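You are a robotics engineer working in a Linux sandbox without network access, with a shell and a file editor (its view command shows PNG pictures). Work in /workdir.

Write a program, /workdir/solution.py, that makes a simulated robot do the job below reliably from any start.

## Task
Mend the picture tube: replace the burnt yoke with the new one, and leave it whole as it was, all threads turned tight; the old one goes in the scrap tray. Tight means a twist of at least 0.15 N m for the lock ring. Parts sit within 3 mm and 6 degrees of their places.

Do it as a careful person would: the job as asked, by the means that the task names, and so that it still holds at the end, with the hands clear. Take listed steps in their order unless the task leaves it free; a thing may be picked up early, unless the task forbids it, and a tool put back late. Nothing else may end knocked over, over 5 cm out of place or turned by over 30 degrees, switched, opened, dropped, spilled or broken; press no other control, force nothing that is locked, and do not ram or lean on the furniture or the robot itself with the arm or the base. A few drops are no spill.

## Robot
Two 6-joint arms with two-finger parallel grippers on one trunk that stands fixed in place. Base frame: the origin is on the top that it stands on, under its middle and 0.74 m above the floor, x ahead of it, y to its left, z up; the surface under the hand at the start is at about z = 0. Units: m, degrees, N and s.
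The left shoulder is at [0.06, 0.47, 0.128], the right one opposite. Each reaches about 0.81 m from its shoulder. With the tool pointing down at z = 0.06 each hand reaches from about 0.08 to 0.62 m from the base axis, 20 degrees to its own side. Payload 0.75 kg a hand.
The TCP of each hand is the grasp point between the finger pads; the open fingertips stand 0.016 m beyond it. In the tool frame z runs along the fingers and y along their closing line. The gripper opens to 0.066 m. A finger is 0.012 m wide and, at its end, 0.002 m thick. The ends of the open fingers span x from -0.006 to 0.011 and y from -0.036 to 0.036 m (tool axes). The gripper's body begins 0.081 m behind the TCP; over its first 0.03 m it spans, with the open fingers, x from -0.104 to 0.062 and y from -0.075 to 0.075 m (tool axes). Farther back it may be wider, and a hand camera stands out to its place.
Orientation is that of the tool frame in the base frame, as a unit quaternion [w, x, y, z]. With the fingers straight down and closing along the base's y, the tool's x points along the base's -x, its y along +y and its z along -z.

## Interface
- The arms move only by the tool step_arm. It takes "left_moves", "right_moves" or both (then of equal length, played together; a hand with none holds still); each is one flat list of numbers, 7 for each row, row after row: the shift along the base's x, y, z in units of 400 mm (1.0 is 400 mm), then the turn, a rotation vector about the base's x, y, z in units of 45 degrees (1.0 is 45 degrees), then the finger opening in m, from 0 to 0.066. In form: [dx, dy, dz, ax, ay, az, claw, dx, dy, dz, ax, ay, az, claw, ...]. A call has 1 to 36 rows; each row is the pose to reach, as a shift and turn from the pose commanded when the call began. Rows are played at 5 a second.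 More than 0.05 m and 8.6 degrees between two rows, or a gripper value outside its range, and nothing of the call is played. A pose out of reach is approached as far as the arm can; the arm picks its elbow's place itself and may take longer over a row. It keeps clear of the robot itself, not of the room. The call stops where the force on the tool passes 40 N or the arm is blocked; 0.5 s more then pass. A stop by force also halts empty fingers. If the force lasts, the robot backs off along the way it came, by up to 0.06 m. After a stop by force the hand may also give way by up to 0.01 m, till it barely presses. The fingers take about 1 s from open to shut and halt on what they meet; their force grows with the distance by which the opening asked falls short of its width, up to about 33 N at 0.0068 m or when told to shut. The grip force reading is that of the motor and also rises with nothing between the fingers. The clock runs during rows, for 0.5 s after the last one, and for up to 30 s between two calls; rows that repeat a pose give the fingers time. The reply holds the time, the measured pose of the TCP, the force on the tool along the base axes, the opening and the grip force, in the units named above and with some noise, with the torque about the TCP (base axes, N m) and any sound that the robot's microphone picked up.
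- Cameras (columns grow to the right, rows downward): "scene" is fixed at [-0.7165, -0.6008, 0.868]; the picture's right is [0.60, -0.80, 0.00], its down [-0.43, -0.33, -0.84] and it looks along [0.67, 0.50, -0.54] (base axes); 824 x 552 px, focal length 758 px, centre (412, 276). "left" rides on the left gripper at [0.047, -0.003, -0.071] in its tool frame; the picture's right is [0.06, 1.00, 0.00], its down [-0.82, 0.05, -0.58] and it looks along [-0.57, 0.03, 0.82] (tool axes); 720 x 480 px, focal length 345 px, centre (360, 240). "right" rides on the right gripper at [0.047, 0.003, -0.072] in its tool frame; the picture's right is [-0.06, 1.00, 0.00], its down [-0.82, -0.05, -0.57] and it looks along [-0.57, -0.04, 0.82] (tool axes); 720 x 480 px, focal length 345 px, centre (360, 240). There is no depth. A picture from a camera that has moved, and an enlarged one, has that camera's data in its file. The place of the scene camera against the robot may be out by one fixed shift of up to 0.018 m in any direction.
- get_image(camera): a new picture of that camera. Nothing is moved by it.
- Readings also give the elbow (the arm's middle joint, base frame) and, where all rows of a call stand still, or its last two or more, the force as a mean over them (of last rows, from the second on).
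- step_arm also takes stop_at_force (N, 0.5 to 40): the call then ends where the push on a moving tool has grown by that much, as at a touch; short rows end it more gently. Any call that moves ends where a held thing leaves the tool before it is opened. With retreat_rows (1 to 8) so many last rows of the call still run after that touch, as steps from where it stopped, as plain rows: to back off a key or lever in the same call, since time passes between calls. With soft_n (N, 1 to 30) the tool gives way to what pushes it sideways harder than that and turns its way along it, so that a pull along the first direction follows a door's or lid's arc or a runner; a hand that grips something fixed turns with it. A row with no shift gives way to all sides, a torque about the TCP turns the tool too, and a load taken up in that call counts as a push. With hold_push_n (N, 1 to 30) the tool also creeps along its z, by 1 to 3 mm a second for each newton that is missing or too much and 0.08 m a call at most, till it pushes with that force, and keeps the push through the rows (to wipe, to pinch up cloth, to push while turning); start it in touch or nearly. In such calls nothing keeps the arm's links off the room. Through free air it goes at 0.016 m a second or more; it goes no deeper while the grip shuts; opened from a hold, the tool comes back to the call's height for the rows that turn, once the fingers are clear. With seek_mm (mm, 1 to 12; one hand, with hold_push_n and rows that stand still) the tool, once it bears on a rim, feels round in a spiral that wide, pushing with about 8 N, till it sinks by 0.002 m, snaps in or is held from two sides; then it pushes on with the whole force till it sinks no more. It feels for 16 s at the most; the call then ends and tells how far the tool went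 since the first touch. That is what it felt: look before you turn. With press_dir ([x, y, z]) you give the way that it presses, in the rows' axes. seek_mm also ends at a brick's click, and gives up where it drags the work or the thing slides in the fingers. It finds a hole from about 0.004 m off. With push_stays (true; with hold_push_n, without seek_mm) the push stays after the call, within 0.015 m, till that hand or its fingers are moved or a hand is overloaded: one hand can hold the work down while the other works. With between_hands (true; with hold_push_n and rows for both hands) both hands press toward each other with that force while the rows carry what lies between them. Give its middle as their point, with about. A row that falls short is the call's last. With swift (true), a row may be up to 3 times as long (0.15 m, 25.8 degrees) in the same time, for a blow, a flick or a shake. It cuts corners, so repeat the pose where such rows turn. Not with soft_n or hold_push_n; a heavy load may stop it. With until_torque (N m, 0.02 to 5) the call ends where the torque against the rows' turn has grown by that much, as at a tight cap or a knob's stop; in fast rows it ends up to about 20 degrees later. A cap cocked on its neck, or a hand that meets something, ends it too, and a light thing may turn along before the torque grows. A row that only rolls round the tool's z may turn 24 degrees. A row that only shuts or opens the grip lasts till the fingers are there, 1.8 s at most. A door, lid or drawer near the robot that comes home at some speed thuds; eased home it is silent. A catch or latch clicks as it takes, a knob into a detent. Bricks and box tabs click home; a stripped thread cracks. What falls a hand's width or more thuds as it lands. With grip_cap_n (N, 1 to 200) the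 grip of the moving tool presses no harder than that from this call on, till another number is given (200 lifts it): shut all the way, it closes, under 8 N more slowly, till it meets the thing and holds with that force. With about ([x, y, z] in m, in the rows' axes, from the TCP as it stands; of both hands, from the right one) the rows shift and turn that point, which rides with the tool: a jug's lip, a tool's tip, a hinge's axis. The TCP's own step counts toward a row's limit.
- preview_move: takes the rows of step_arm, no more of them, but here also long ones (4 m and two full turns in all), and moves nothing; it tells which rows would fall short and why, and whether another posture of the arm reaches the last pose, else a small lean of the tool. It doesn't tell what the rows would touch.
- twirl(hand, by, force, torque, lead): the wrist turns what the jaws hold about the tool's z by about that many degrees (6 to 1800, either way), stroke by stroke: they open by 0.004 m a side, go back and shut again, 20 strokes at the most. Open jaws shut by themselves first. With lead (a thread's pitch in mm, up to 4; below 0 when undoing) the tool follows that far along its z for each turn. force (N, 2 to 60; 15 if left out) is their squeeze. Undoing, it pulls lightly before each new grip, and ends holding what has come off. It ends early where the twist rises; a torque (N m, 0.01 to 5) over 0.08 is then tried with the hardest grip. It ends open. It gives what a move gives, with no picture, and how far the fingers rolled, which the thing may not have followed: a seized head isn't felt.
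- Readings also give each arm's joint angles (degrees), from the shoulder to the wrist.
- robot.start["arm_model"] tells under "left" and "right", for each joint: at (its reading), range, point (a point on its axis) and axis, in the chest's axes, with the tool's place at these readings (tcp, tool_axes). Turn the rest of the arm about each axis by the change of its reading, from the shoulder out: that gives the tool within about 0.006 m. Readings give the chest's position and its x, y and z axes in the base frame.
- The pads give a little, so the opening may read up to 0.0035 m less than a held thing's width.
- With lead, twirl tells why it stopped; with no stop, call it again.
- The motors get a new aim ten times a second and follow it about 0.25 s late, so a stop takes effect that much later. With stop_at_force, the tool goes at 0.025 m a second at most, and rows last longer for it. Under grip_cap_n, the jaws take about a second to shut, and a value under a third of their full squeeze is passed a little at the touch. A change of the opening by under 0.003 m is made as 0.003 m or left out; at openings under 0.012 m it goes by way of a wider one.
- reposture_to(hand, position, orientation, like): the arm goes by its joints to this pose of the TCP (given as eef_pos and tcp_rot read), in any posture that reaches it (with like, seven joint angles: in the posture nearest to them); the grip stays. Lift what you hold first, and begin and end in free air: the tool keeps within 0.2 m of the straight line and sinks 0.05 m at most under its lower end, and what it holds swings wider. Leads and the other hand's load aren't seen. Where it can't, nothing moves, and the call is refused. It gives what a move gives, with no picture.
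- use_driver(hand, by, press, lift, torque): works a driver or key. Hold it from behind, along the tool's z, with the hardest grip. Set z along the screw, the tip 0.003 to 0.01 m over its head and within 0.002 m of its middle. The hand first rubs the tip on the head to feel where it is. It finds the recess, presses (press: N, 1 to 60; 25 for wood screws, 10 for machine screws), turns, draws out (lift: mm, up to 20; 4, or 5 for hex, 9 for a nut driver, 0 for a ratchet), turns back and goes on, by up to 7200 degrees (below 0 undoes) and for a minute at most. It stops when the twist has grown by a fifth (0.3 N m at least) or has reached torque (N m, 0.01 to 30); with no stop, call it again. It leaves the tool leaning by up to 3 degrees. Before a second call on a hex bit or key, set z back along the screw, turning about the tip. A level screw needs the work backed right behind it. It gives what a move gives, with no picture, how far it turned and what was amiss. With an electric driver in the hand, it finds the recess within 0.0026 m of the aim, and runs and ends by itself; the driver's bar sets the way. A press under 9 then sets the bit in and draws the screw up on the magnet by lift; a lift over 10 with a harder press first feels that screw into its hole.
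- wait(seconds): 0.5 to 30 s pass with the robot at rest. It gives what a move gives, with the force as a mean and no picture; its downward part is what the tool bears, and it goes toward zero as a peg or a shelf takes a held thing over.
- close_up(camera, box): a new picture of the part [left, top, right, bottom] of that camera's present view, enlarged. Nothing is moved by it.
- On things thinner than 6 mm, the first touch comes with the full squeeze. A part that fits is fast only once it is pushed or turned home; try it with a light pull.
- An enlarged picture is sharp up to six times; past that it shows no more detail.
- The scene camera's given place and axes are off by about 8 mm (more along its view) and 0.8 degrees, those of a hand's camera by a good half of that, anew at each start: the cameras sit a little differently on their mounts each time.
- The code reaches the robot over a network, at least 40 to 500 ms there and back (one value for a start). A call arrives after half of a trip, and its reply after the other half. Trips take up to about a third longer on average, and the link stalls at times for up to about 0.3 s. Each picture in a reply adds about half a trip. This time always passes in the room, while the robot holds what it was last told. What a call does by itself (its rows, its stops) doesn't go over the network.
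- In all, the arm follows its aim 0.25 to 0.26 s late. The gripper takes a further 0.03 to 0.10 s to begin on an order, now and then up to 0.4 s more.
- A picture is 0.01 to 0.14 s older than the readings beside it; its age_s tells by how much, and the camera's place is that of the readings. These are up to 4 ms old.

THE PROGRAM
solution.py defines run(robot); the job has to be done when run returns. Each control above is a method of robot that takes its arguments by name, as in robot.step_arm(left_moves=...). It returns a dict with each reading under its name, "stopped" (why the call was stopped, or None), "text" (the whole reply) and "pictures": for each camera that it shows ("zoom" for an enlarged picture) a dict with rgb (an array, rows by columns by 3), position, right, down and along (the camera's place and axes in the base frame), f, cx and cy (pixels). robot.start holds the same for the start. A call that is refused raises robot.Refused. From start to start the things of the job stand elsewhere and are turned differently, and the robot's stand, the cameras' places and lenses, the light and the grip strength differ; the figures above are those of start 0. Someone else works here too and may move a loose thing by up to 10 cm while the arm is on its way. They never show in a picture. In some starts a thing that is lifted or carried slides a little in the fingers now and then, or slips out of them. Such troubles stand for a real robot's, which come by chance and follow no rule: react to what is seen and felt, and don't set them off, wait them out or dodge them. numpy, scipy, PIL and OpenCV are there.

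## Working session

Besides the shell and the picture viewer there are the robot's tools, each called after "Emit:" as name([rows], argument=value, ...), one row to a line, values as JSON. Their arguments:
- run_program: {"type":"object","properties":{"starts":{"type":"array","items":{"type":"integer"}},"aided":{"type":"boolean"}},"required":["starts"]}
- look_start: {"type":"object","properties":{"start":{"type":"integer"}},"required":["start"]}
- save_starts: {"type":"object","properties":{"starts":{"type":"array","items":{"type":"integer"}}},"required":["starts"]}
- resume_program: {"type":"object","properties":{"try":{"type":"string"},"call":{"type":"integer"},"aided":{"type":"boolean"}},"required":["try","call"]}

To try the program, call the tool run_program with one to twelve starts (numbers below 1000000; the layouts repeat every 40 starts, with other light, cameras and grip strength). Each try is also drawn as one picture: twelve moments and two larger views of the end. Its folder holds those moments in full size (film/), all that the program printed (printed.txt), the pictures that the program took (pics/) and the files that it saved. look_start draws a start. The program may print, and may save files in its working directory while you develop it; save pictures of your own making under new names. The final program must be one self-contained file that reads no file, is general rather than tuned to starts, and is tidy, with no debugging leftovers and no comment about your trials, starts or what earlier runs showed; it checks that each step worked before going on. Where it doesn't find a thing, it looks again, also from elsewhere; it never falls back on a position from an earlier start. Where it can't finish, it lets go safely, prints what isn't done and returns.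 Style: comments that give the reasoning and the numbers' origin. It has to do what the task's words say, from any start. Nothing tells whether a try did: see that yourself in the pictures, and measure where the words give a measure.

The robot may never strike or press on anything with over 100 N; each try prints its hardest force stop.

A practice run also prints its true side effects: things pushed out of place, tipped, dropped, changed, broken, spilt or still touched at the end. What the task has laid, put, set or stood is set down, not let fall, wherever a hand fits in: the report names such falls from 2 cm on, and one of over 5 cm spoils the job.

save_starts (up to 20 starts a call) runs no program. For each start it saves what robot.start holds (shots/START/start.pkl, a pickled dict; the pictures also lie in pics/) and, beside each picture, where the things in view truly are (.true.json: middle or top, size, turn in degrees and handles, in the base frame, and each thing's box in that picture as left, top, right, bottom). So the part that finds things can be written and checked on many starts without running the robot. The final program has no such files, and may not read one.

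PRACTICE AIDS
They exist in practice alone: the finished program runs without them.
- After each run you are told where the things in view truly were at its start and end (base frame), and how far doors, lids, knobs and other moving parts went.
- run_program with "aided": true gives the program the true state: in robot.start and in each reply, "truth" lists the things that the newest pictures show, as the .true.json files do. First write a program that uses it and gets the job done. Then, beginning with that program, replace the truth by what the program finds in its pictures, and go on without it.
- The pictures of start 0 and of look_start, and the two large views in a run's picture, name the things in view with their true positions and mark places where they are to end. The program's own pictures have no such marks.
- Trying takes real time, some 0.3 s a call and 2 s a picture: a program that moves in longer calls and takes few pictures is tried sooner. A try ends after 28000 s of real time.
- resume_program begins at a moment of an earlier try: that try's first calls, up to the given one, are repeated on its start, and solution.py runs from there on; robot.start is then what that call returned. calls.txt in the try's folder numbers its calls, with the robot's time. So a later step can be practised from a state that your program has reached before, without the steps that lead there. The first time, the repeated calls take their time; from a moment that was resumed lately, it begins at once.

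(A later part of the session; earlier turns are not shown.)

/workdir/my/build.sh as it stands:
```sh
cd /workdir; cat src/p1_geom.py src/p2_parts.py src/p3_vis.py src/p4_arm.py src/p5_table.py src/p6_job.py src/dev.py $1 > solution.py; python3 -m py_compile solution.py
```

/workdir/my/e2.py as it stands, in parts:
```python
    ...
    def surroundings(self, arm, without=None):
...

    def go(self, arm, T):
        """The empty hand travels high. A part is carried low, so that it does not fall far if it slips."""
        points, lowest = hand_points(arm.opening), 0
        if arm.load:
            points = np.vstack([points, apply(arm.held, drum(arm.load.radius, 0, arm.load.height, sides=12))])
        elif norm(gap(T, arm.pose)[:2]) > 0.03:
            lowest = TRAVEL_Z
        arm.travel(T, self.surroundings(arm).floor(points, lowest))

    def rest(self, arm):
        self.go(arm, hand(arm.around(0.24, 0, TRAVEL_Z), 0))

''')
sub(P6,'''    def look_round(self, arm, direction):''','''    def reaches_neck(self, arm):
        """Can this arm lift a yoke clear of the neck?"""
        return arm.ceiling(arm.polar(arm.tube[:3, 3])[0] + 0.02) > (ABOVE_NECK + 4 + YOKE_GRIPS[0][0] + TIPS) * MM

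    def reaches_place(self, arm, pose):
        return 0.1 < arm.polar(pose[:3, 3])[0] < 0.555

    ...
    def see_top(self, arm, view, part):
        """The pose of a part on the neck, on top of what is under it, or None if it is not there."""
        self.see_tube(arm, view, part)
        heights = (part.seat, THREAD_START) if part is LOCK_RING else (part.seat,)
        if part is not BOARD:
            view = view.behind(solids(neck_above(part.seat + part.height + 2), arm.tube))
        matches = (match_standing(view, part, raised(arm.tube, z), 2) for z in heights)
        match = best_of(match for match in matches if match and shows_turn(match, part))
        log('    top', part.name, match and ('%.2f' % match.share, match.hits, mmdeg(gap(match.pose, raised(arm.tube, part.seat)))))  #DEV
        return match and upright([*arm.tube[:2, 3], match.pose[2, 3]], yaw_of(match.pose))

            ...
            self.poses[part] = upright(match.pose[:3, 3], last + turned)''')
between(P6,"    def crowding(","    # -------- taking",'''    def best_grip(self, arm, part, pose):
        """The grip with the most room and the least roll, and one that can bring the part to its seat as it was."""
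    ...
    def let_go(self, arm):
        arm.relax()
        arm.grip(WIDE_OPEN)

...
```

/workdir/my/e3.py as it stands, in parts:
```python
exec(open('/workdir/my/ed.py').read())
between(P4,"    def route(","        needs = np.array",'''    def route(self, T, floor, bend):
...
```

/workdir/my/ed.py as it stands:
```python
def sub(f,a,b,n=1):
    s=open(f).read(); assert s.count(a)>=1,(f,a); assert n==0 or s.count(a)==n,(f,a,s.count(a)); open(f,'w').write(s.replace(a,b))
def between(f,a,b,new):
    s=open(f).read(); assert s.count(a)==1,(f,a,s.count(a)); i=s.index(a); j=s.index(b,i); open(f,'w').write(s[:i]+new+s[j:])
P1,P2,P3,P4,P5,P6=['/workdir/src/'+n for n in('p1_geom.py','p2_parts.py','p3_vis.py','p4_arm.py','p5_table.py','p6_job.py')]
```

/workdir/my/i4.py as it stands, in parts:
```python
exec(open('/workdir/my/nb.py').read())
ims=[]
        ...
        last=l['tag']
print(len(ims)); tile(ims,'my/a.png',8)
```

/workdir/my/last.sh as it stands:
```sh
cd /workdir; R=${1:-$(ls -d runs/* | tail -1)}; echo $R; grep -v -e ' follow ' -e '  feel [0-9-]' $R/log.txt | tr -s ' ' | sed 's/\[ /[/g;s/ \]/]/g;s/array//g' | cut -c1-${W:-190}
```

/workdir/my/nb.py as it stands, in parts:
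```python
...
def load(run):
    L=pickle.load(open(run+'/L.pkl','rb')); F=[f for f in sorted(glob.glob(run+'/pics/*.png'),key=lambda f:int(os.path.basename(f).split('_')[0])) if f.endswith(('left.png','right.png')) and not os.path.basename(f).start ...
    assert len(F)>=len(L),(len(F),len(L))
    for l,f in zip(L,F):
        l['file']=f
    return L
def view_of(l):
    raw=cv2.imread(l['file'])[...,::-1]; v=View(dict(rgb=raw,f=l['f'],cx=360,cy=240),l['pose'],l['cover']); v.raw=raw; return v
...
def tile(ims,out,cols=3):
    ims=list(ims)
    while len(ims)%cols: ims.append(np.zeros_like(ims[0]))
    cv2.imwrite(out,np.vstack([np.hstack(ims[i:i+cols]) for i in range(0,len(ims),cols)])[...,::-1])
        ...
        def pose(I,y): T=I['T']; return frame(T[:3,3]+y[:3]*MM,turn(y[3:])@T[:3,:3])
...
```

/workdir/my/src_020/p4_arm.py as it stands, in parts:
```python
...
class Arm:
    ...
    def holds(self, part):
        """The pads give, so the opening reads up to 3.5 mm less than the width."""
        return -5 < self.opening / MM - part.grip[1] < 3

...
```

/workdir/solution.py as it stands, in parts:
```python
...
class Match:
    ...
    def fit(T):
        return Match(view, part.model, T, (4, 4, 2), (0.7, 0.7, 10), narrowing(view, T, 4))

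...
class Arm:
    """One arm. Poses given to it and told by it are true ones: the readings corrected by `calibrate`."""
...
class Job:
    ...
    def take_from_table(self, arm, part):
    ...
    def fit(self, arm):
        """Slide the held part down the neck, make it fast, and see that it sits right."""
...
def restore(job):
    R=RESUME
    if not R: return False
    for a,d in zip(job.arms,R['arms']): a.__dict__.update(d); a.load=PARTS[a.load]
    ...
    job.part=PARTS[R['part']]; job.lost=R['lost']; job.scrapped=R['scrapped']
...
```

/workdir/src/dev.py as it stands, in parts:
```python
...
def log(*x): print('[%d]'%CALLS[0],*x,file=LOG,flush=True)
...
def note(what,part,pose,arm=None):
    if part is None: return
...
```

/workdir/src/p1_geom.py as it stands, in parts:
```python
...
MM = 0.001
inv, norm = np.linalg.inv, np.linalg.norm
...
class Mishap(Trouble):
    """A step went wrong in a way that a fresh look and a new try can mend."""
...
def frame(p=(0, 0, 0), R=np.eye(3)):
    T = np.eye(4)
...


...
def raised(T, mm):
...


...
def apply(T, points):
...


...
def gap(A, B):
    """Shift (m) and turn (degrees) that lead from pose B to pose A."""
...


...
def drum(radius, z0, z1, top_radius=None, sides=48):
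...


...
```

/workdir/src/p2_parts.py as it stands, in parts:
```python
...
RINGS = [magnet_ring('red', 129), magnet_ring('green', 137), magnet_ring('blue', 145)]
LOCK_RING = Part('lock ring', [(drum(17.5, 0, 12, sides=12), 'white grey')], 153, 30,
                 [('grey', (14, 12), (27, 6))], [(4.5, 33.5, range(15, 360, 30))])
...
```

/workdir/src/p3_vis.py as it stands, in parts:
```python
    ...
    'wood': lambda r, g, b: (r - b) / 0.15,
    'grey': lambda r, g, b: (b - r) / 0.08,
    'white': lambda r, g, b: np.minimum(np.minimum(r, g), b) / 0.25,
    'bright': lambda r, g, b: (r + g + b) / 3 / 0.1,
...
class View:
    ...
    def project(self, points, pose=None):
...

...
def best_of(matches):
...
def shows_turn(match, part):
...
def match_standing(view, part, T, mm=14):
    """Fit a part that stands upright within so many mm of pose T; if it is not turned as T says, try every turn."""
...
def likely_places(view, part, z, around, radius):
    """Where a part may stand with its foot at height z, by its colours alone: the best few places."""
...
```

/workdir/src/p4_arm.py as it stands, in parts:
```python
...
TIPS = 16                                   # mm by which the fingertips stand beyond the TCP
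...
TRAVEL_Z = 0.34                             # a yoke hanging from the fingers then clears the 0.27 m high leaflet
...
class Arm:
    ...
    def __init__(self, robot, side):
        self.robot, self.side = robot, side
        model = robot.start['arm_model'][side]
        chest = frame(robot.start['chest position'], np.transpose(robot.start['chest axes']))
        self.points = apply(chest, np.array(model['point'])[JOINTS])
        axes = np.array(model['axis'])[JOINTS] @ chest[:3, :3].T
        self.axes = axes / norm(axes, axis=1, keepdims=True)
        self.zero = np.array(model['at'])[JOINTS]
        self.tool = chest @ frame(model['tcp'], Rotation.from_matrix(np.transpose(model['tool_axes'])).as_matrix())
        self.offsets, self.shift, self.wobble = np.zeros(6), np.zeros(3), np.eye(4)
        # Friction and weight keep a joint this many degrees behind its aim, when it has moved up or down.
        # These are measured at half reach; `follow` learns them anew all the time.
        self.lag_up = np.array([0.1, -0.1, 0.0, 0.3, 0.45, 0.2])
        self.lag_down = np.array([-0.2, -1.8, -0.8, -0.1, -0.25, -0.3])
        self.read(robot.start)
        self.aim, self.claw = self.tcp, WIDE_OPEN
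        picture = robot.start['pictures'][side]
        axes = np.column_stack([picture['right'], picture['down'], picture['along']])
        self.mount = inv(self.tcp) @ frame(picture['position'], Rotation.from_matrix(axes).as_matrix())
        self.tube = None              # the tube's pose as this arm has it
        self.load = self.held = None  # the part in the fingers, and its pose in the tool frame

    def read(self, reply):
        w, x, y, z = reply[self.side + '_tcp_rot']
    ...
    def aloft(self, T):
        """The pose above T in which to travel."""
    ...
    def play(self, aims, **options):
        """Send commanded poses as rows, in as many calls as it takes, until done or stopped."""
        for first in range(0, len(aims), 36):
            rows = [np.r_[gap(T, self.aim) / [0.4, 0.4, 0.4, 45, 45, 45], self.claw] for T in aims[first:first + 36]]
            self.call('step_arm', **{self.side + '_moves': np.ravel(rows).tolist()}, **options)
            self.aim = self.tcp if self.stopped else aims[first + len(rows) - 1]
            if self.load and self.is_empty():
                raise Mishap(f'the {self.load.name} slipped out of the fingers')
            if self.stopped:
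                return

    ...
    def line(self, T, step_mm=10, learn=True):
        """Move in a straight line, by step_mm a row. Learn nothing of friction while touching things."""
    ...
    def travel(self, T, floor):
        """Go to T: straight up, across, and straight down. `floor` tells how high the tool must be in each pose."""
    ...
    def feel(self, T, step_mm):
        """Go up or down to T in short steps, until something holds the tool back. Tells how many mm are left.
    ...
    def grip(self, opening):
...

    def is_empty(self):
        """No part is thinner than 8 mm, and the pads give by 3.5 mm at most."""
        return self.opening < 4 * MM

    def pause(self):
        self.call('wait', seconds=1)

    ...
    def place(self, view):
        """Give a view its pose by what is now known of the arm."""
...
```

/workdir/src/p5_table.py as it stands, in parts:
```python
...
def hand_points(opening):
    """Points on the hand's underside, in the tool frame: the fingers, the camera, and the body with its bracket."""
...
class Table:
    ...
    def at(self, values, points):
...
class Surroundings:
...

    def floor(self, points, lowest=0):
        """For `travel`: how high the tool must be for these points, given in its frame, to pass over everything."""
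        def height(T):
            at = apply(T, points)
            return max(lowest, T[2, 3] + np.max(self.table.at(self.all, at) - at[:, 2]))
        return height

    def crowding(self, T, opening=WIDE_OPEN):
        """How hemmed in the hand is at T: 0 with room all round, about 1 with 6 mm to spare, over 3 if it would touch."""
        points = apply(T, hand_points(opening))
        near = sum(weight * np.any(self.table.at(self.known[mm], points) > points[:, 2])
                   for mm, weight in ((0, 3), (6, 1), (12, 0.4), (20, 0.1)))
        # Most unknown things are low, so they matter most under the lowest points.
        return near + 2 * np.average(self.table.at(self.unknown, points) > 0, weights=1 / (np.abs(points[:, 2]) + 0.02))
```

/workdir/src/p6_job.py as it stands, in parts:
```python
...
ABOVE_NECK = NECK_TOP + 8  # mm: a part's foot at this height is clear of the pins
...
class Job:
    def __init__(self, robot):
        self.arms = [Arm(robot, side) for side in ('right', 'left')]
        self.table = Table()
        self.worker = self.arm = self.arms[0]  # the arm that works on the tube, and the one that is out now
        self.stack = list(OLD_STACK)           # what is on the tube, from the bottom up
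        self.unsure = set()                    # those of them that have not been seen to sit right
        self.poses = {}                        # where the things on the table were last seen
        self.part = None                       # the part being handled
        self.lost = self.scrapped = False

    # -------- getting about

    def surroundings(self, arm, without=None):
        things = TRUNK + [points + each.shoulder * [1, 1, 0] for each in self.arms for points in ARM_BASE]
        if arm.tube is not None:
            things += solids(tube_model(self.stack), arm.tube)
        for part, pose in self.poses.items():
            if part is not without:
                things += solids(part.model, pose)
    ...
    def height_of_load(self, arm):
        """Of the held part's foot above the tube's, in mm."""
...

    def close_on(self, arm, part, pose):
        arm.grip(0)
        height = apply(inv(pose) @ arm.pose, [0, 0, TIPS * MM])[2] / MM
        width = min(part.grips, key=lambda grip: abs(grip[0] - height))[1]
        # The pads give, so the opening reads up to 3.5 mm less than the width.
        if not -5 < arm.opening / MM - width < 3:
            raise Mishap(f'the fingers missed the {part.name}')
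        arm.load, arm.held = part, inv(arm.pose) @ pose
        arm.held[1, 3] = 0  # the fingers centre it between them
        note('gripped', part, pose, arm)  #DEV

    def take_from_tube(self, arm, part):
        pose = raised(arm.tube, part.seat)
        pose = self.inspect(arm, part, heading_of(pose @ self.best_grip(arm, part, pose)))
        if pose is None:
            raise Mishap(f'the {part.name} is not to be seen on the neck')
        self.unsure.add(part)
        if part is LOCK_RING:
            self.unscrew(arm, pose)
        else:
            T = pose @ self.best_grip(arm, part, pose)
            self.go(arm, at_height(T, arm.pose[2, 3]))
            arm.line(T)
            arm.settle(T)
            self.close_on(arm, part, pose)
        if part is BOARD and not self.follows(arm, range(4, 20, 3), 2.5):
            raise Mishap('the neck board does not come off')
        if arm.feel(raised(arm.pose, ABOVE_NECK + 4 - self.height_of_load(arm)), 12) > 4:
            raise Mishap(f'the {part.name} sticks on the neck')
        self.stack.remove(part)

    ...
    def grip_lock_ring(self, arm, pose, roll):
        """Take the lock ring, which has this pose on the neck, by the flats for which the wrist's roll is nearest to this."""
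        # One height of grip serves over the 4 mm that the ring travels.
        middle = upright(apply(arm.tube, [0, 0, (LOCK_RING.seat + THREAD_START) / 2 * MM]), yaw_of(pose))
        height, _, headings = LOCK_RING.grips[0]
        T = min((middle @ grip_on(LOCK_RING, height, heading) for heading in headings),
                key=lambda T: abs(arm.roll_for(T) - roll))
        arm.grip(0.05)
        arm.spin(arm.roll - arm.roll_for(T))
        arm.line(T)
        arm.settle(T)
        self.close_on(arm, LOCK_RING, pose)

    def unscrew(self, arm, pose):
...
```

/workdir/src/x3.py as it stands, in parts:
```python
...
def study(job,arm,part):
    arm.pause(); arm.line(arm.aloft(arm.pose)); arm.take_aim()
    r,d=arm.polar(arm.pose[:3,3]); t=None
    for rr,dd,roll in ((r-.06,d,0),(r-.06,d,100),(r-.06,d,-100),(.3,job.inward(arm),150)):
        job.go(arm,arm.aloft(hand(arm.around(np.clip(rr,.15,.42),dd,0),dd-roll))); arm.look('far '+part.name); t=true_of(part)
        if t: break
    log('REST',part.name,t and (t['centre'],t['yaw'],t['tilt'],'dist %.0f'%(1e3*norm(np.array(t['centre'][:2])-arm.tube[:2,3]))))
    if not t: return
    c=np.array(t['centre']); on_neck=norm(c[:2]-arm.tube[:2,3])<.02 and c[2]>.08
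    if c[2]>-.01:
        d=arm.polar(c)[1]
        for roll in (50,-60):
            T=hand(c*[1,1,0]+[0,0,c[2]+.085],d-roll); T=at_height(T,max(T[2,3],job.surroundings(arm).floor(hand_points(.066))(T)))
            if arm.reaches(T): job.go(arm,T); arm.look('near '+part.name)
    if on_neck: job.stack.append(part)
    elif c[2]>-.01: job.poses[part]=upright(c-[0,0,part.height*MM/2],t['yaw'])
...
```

```bash
cd /workdir && cat > my/e4.py <<'EOF'
exec(open('/workdir/my/ed.py').read())
sub(P3,"    'grey': lambda r, g, b: (b - r) / 0.08,\n","    'grey': lambda r, g, b: np.maximum(0.25 - np.abs(b - r - 0.25), -0.4) / 0.08,  # cooler than the table, but not blue\n")
sub(P4,'''        self.load = self.held = None  # the part in the fingers, and its pose in the tool frame
''','''        self.load = self.held = None  # the part in the fingers, and its pose in the tool frame
        self.width = 0                # the opening with which they took it
''')
sub(P4,"            if self.load and self.is_empty():","            if self.load and ('left the tool' in self.text or not self.holds()):")
between(P4,"    def is_empty(self):","    def pause(",'''    def holds(self):
        """Is the load still held as it was taken? The pads give by 3.5 mm at most."""
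        return self.opening > self.width - 4 * MM

    def is_empty(self):
        """No part is thinner than 8 mm."""
        return self.opening < 3 * MM

''')
sub(P5,"np.any(self.table.at(self.known[mm], points) > points[:, 2])","np.any(self.table.at(self.known[mm], points) > np.maximum(points[:, 2], 0))")
between(P5,"    def floor(","    def crowding(",'''    def floor(self, T, points):
        """How high the tool must be near pose T for these points, given in its frame, to pass over everything."""
        points = apply(T, points)
        return T[2, 3] + np.max(self.table.at(self.all, points) - points[:, 2])

''')
between(P6,"    def go(","    def rest(",'''    def go(self, arm, T):
        """The empty hand travels high. A part is carried low, so that it does not fall far if it slips.

        But it is never lowered over the tube's stand: the funnel would fling it across the table.
        """
        around, points = self.surroundings(arm), hand_points(arm.opening)
        far = norm(gap(T, arm.pose)[:2]) > 0.03
        if arm.load:
            points = np.vstack([points, apply(arm.held, drum(arm.load.radius, 0, arm.load.height, sides=12))])

        def floor(P):
            if not arm.load:
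                return max(around.floor(P, points), TRAVEL_Z * far)
            over_stand = np.all(np.abs(apply(inv(arm.tube), P[:3, 3])[:2]) < [0.11, 0.095])
            return max(around.floor(P, points), (ABOVE_NECK * MM + arm.held[2, 3]) * over_stand)

        arm.travel(T, floor)

''')
sub(P6,'''        match = best_of(match for match in matches if match and shows_turn(match, part))''','''        match = best_of(match for match in matches
                        if match and shows_turn(match, part) and norm(gap(match.pose, arm.tube)[:2]) < 2.5 * MM)''')
between(P6,"    def close_on(","    def take_from_tube(",'''    def close_on(self, arm, part, pose, width=None):
        """Shut the fingers on a part in this pose, and feel that it is as wide as it should be."""
        height = apply(inv(pose) @ arm.pose, [0, 0, TIPS * MM])[2] / MM
        width = width or min(part.grips, key=lambda grip: abs(grip[0] - height))[1]
        arm.grip(0)
        if arm.opening / MM > width + 1:
            arm.pause()  # the gripper is sometimes late
        # The pads give, so the opening reads up to 3.5 mm less than the width.
        if not -5 < arm.opening / MM - width < 3:
            log('    width', arm.opening, width)  #DEV
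            raise Mishap(f'the fingers missed the {part.name}')
        arm.load, arm.held, arm.width = part, inv(arm.pose) @ pose, arm.opening
        arm.held[1, 3] = 0  # the fingers centre it between them
        note('gripped', part, pose, arm)  #DEV

''')
sub(P6,"        self.close_on(arm, LOCK_RING, pose)\n","        self.close_on(arm, LOCK_RING, middle)\n")
between(P6,"        arm = self.arm\n        arm.pause()","        arm.line(arm.aloft(arm.pose))",'''        arm = self.arm
        arm.pause()
        on_neck = arm.load and norm(gap(arm.pose, arm.tube)[:2]) < 0.02 and self.height_of_load(arm) < ABOVE_NECK
        if arm.load and not arm.holds():
            # If the fingers have shut on something, it is the neck, or else the part in some other place.
            arm.load, arm.width = None if on_neck or arm.is_empty() else arm.load, arm.opening
        if arm.load in self.stack:
            arm.feel(raised(arm.pose, min(-1, arm.load.seat - self.height_of_load(arm))), 6)
            arm.load = None
        if arm.load is None:
            self.lost = self.part is not None
            self.let_go(arm)
        elif on_neck:
            arm.feel(raised(arm.pose, ABOVE_NECK + 4 - self.height_of_load(arm)), 12)
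''')
EOF
python3 my/e4.py; python3 - <<'EOF'
import pickle
for s in (5,18,6):
    S=pickle.load(open(f'/workdir/runs/022_start{s}/S.pkl','rb')); print(s,[(k,v['stack'][-1:],list(v['poses'])) for k,v in S.items()][:4])
EOF
grep -n 'REST lock' runs/022_start{5,18}/log.txt
```

```text
5 [(49, ['neck board'], ['new yoke', 'scrap tray']), (69, ['lock ring'], ['new yoke', 'scrap tray', 'neck board']), (126, ['blue ring'], ['new yoke', 'scrap tray', 'neck board', 'lock ring']), (146, ['blue ring'], ['new yoke', 'scrap tray', 'neck board', 'lock ring'])]
18 [(51, ['neck board'], ['new yoke', 'scrap tray']), (70, ['neck board'], ['new yoke', 'scrap tray']), (88, ['lock ring'], ['new yoke', 'scrap tray', 'neck board']), (142, ['blue ring'], ['new yoke', 'scrap tray', 'neck board', 'lock ring'])]
6 [(50, ['neck board'], ['new yoke', 'scrap tray']), (64, ['lock ring'], ['new yoke', 'scrap tray']), (117, ['lock ring'], ['new yoke', 'scrap tray']), (142, ['lock ring'], ['new yoke', 'scrap tray'])]
runs/022_start5/log.txt:128:[122] REST lock ring ([0.23, -0.326, 0.006], 67.0, 180, 'dist 230')
runs/022_start18/log.txt:150:[138] REST lock ring ([0.126, -0.261, 0.006], 15.0, 180, 'dist 166')
```

```bash
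cd /workdir && cat > src/x4.py <<'EOF'

Arm.width=0
def work(job):
    restore(job); arm=job.worker; job.part=LOCK_RING
    job.take_from_table(arm,LOCK_RING); job.fit(arm); log('FITTED'); note('end',LOCK_RING,None)
Job.work=work
EOF
cat > my/resume.py <<'EOF'
import sys,pickle,zlib,base64,os
os.system('bash /workdir/my/build.sh '+' '.join(sys.argv[3:]))
S=pickle.load(open(sys.argv[1]+'/S.pkl','rb'))[int(sys.argv[2])]
open('/workdir/solution.py','a').write("import zlib,base64\nRESUME=pickle.loads(zlib.decompress(base64.b64decode(%r)))\n"%base64.b64encode(zlib.compress(pickle.dumps(S))))
EOF
python3 my/resume.py runs/022_start5 126 src/x4.py; sed -n 124,128p runs/022_start5/calls.txt
```

```text
124 298.7 s get_image
125 305.5 s step_arm
126 305.8 s get_image
127 313.1 s step_arm
128 313.3 s get_image
```

Emit:
resume_program(try="022_start5", call=126, aided=true)

```text
start 5: the program ran to its end; ended at 560 s after 126 calls; force stops 0; side effects: none; picture: runs/023_start5/film.png
truly, at the start (base frame, m): new yoke middle [0.132, -0.274, 0.022], turned 35.0 degrees; red magnet ring middle [0.17, -0.1, 0.133], turned -90.0 degrees; green magnet ring middle [0.17, -0.1, 0.141], turned -90.0 degrees; blue magnet ring middle [0.17, -0.1, 0.149], turned -90.0 degrees; lock ring middle [0.17, -0.1, 0.159], turned -90.0 degrees; neck board middle [0.17, -0.1, 0.186], turned -90.0 degrees; burnt yoke middle [0.17, -0.1, 0.107], turned -90.0 degrees; scrap top [0.09, 0.23, 0.004], turned -90.0 degrees; leaflet middle [0.412, -0.183, 0.133], turned -81.0 degrees; green peg middle [0.37, 0.24, 0.008], turned -169.0 degrees; wire reel middle [0.585, 0.42, 0.015], turned -86.0 degrees
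truly, at the end (base frame, m): new yoke middle [0.132, -0.274, 0.022], turned 35.0 degrees; red magnet ring middle [0.17, -0.1, 0.133], turned -86.0 degrees; green magnet ring middle [0.17, -0.1, 0.141], turned 14.0 degrees; blue magnet ring middle [0.17, -0.1, 0.149], turned -166.0 degrees; lock ring middle [0.171, -0.1, 0.159], turned 118.0 degrees; neck board middle [0.263, -0.519, 0.012], turned 152.0 degrees; burnt yoke middle [0.169, -0.1, 0.107], turned -101.0 degrees; scrap top [0.09, 0.23, 0.004], turned -90.0 degrees; leaflet middle [0.412, -0.183, 0.133], turned -81.0 degrees; green peg middle [0.37, 0.24, 0.008], turned -169.0 degrees; parts carton middle [0.585, -0.5, 0.03], turned -88.0 degrees; wire reel middle [0.585, 0.42, 0.015], turned -86.0 degrees
Giving up: the lock ring does not come tight.
Not done: the new yoke is not fitted; the red ring is not fitted; the green ring is not fitted; the blue ring is not fitted; the lock ring is not fitted; the neck board is not fitted; the burnt yoke is not in the scrap tray.
```

```bash
cd /workdir; W=150 bash my/last.sh runs/023_start5 | grep -v -e settle -e gripped | head -40; python3 - <<'EOF'
import pickle
L=pickle.load(open('/workdir/runs/023_start5/L.pkl','rb'))
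for l in L[-3:]: print(l['call'],[ (t['name'],t['yaw'],t['tilt'],t['foot_top_z']) for t in l['truth'] if 'ring' in t['name']])
EOF
grep -h -A0 ' stroke' runs/021_start10/log.txt | tr -s ' '
```

```text
runs/023_start5
[126] grip lock ring cost 0.04 rank 0 heading 82
[128] loose lock ring ('0.85', ([51]), ([1.4, -2.5, -0.5, 0. , 0. , -0.8]))
[131] loose lock ring ('0.94', ([59]), ([0.1, -0.3, -0. , -0. , 0. , -0.2]))
[134] load lock ring 0.38 [17] [45] [-0.2 -0.5 -0.4 -0. -0. 0.] 
[137] load lock ring 0.74 [34] [46] [-0.2 0.8 -0. 0. 0. 0.] 
[137] tube 0.82 [68 0 0 0 0 59 0 0 19 10 0 0 0 0 0 0 0 0 0 15 31 0 0 0] [-0.2 0.1 -0.2 -0.1 -0.1 -0.]
[143] * over neck lock ring [173.7 -102.9 187.9] -90.8 w 33.5 | last truth [0.17, -0.1] 0.188 -83.0 180
[149] feel ends -1.5 [0. 0.1 -0.1 -0.1 0.] F [-0.2 1.6 3.1]
[150] feel ends -0.5 [0. -0.3 0.1 -0.1 -0.] F [0.1 -0.1 3.7]
[152] feel ends 0.1 [-0.3 -0.3 -0. 0.1 0.4] F [0.4 -0.1 3.]
[154] * fitted lock ring [173.4 -102.6 152.7] -90.8 w 65.9 | last truth [0.17, -0.099] 0.153 -83.0 180
[156] tube 0.86 [92 0 0 0 0 69 0 0 17 19 0 0 0 0 3 0 6 5 0 6 11 0 0 37 21] [-0.3 -1. -0.6 -0. -0. 0.2]
[156] top lock ring ('1.00', ([57]), ([0.3, 1.3, 1.3, 0. , 0. , 5.8]))
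[167] stroke [0.6 -0.7 151.7 -0.1 -0.2 66.3] F [0.4 -0.6 6.8] M [0. -0.02 0.03]
[177] stroke [0.2 0.4 153.7 0. -0.4 127.1] F [0.3 2.9 12.6] M [-0.11 0. 0.15]
[186] stroke [1.4 0.3 153.8 0.6 0.4 -172.4] F [-0.1 -1.8 7.2] M [0.06 -0.01 0.05]
[199] stroke [0.7 0.4 153.8 0.5 -0.3 -111.7] F [1.1 -0.7 9.8] M [-0.03 0.02 0.05]
[209] stroke [1. 0.4 154.3 0.1 -0.3 -51.1] F [0.8 -1.7 9.2] M [-0.06 0.04 0.08]
[218] stroke [1.9 -0.2 154.1 0.3 0.3 10.] F [-1.1 -1.8 10.6] M [0.05 -0.11 0.09]
[227] stroke [1.5 0.1 154. -0.1 -0.3 70.6] F [1.6 -0.9 9.1] M [-0.01 0.01 0.05]
[236] stroke [1.3 0.4 153.8 -0.4 -0.5 131.1] F [1.2 -2. 7.9] M [-0.02 0.04 0.06]
[245] stroke [1.9 -0.5 154.2 0.6 0.1 -167.9] F [0.8 0.2 11.4] M [-0.09 0.06 0.1]
[245] GIVE UP Traceback (most recent call last):
 File "solution.py", line 1535, in run
 stage()
 ~~~~~^^
 File "solution.py", line 1595, in work
 job.take_from_table(arm,LOCK_RING); job.fit(arm); log('FITTED'); note('end',LOCK_RING,None)
 ~~~~~~~^^^^^
 File "solution.py", line 1387, in fit
 self.tighten(arm, pose)
 ~~~~~~~~~~~~^^^^^^^^^^^
 File "solution.py", line 1298, in tighten
 raise Mishap('the lock ring does not come tight')
<run_path>.Mishap: the lock ring does not come tight

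[247] feel ends 1.1 [0.1 -0. -0. 0. 0.2] F [1.6 1.1 12.2]
134 [('red magnet ring', -90.0, 0, [0.129, 0.137]), ('green magnet ring', -90.0, 0, [0.137, 0.145]), ('blue magnet ring', -90.0, 0, [0.145, 0.153]), ('lock ring', 74.0, 180, [0.056, 0.068])]
137 [('red magnet ring', -90.0, 0, [0.129, 0.137]), ('green magnet ring', -90.0, 0, [0.137, 0.145]), ('blue magnet ring', -90.0, 0, [0.145, 0.153]), ('lock ring', -83.0, 180, [0.197, 0.21])]
156 [('red magnet ring', -90.0, 0, [0.129, 0.137]), ('green magnet ring', -90.0, 0, [0.137, 0.145]), ('blue magnet ring', -90.0, 0, [0.145, 0.153]), ('lock ring', -83.0, 180, [0.153, 0.165])]
[85] stroke [ 0.1 0.3 154.9 0.3 0.2 -61.1] F [ -1. -2.5 -12. ] M [ 0.2 -0.01 0. ]
--
[95] stroke [ 0.1 0. 155.8 -0.5 -0.7 -121.7] F [-1.9 -1.3 6.3] M [-0.38 -0.07 -0.03]
--
[105] stroke [ -0. -0.4 157.1 -0.1 -0.1 178.5] F [ 1.7 0. -10.9] M [ 0.25 0.04 -0.04]
--
[114] stroke [ 0.2 -0.4 157.9 0.1 0.4 117.9] F [-3. -5.2 -2.4] M [ 0.08 -0.02 0.03]
--
[464] stroke [ 0.1 -0.2 154.9 0.1 -0.1 58.9] F [-1.3 1. 7.6] M [-0.23 0.16 0.06]
--
[473] stroke [ 0.1 -0.3 153.8 -0. -0.3 119.3] F [-0.2 -4.4 5.9] M [ 0.03 -0.06 0.04]
--
[481] stroke [ -0.2 -0.2 152.2 0.1 -0.4 180. ] F [-0.8 -1.3 8.5] M [-0.04 0. 0.05]
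--
[490] stroke [ 0.1 -0.4 150.7 0.2 -0.2 -15.2] F [0.5 0.3 1.2] M [ 0.11 0.04 -0.08]
```

```bash
cd /workdir && cat > my/i5.py <<'EOF'
exec(open('/workdir/my/nb.py').read())
ims=[]
def crop(run,c,part,lab):
    l=at(load('runs/'+run),c); v=view_of(l)
    m=best_of(match_standing(v,part,frame(p)) for p in likely_places(v,part,0,l['tool'][:3,3],.05) if match_standing(v,part,frame(p)))
    p=v.project(m.pose[:3,3]+[0,0,.005]).astype(int); r=int(28*MM*v.f/norm(m.pose[:3,3]-v.pose[:3,3]))
    im=cv2.resize(np.ascontiguousarray(v.raw[max(0,p[1]-r):p[1]+r,p[0]-r:p[0]+r]),(400,400),interpolation=cv2.INTER_CUBIC); cv2.putText(im,lab,(5,20),0,.7,(255,0,255),2); ims.append(im)
crop('023_start5',131,LOCK_RING,'flipped'); crop('022_start18',140,LOCK_RING,'flipped'); crop('022_start8',144,LOCK_RING,'upright')
L=load('runs/021_start10'); print([(l['call'],l['load']) for l in L if 440<l['call']<452])
crop('022_start7',191,RINGS[0],'flipped'); crop('022_start15',255,RINGS[2],'flipped'); crop('022_start15',257,RINGS[2],'flipped'); crop('021_start10',162,RINGS[2],'upright');crop('021_start24',162,LOCK_RING,'upright') if 0 else 0
tile(ims,'my/a.png',4)
EOF
python3 my/i5.py
```

```text
Traceback (most recent call last):
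  File "/workdir/my/i5.py", line 8, in <module>
    crop('023_start5',131,LOCK_RING,'flipped'); crop('022_start18',140,LOCK_RING,'flipped'); crop('022_start8',144,LOCK_RING,'upright')
    ~~~~^^^^^^^^^^^^^^^^^^^^^^^^^^^^^^^^^^^^^^
  File "/workdir/my/i5.py", line 6, in crop
    p=v.project(m.pose[:3,3]+[0,0,.005]).astype(int); r=int(28*MM*v.f/norm(m.pose[:3,3]-v.pose[:3,3]))
                ^^^^^^
AttributeError: 'NoneType' object has no attribute 'pose'
```

```bash
cd /workdir && ls runs/023_start5/pics | grep png | head -20 | tr '\n' ' '; cat > my/i5.py <<'EOF'
exec(open('/workdir/my/nb.py').read())
ims=[]
def crop(run,c,name,lab):
    l=at(load('runs/'+run),c); v=view_of(l); t=[t for t in l['truth'] if t['name']==name][0]
    off=l['tube'][:3,3]-([.17,-.1,0] if l['tube'][1,3]<-.05 else [.13,0,0]); P=np.array(t['centre'])+off
    p=v.project(P).astype(int); r=int(30*MM*v.f/norm(P-v.pose[:3,3]))
    im=cv2.resize(np.ascontiguousarray(v.raw[max(0,p[1]-r):p[1]+r,p[0]-r:p[0]+r]),(400,400),interpolation=cv2.INTER_CUBIC); cv2.putText(im,lab+' %d'%t['tilt'],(5,20),0,.7,(255,0,255),2); ims.append(im)
for a in (('023_start5',131,'lock ring'),('023_start5',134,'lock ring'),('022_start18',140,'lock ring'),('022_start8',144,'lock ring'),('022_start7',191,'red magnet ring'),('022_start15',255,'blue magnet ring'),('022_start15',257,'blue magnet ring'),('021_start10',162,'blue magnet ring')): crop(*a,a[0][4:])
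tile(ims,'my/a.png',4)
EOF
python3 my/i5.py
```

```text
156_right.png 159_right.png 162_right.png 165_right.png 169_right.png 189_right.png 
```

```bash
cd /workdir && sed -i 's/    for l,f in zip(L,F):/    for l,f in zip(L,F[len(F)-len(L):]):/' my/nb.py && python3 my/i5.py && echo ok
```

```text
ok
```

View /workdir/my/a.png

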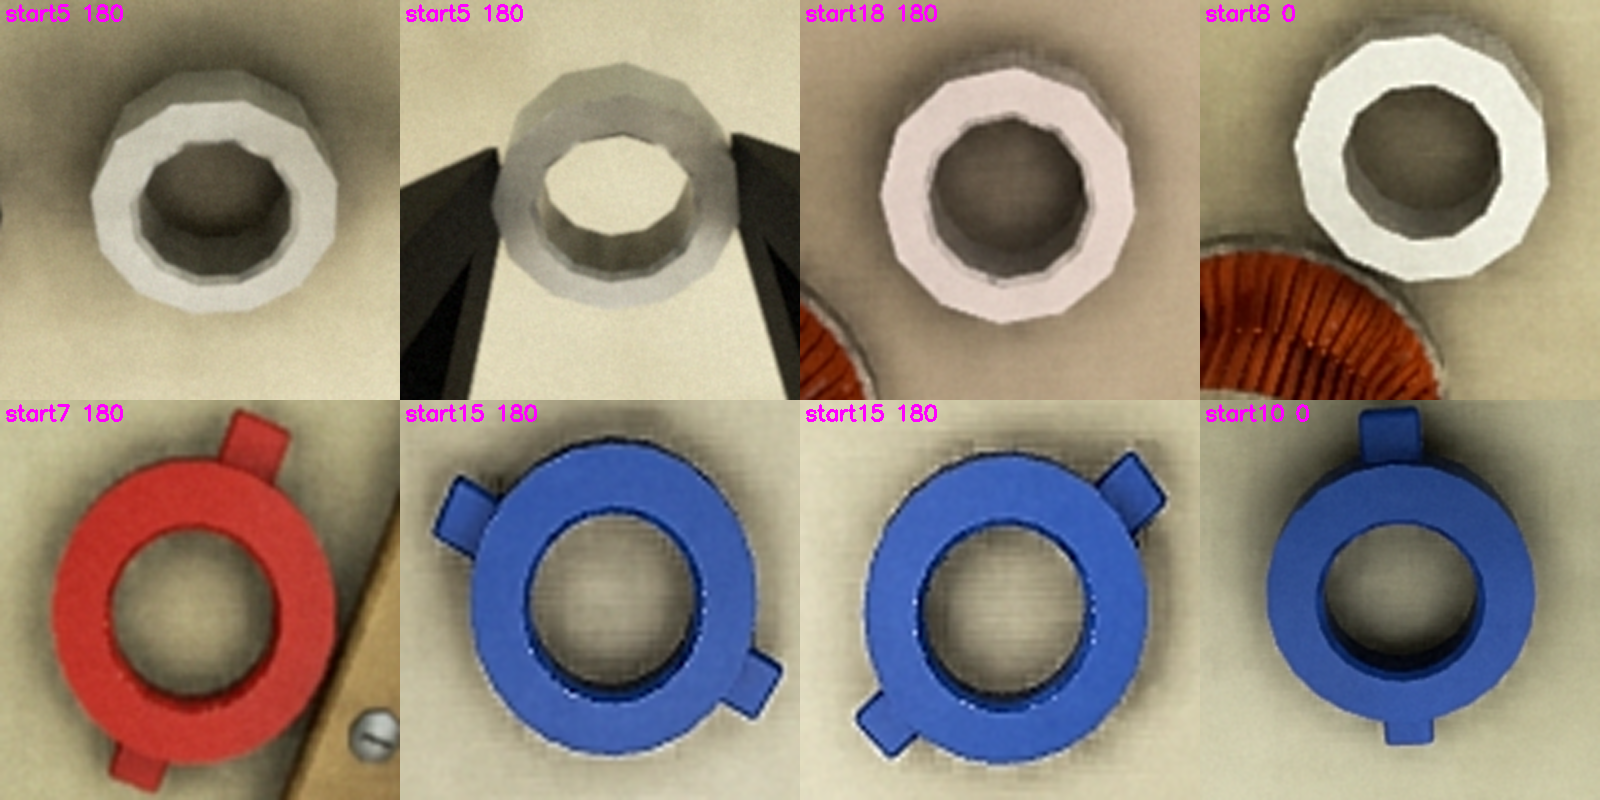

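```bash
cd /workdir && bash my/build.sh && python3 my/i2.py runs/021_start{1,15} && mkdir -p my/src_024 && cp src/*.py my/src_024/
```

```text
/021_start1 11.4s neck  c0.00 n23 hi12 top204 | lock  c0.00 n23 hi19 top204 | blue  c0.00 n17 hi11 top205 | green c0.03 n29 hi26 top209 | red r c0.00 n26 hi11 top204 | burnt c0.00 n24 hi12 top204
/021_start15 9.0s neck  c0.00 n15 hi10 top204 | lock  c0.00 n16 hi10 top205 | blue  c0.06 n23 hi19 top204 | green c0.00 n27 hi22 top321 | red r c0.00 n20 hi10 top204 | burnt c1.50 n27 hi9 top205
```

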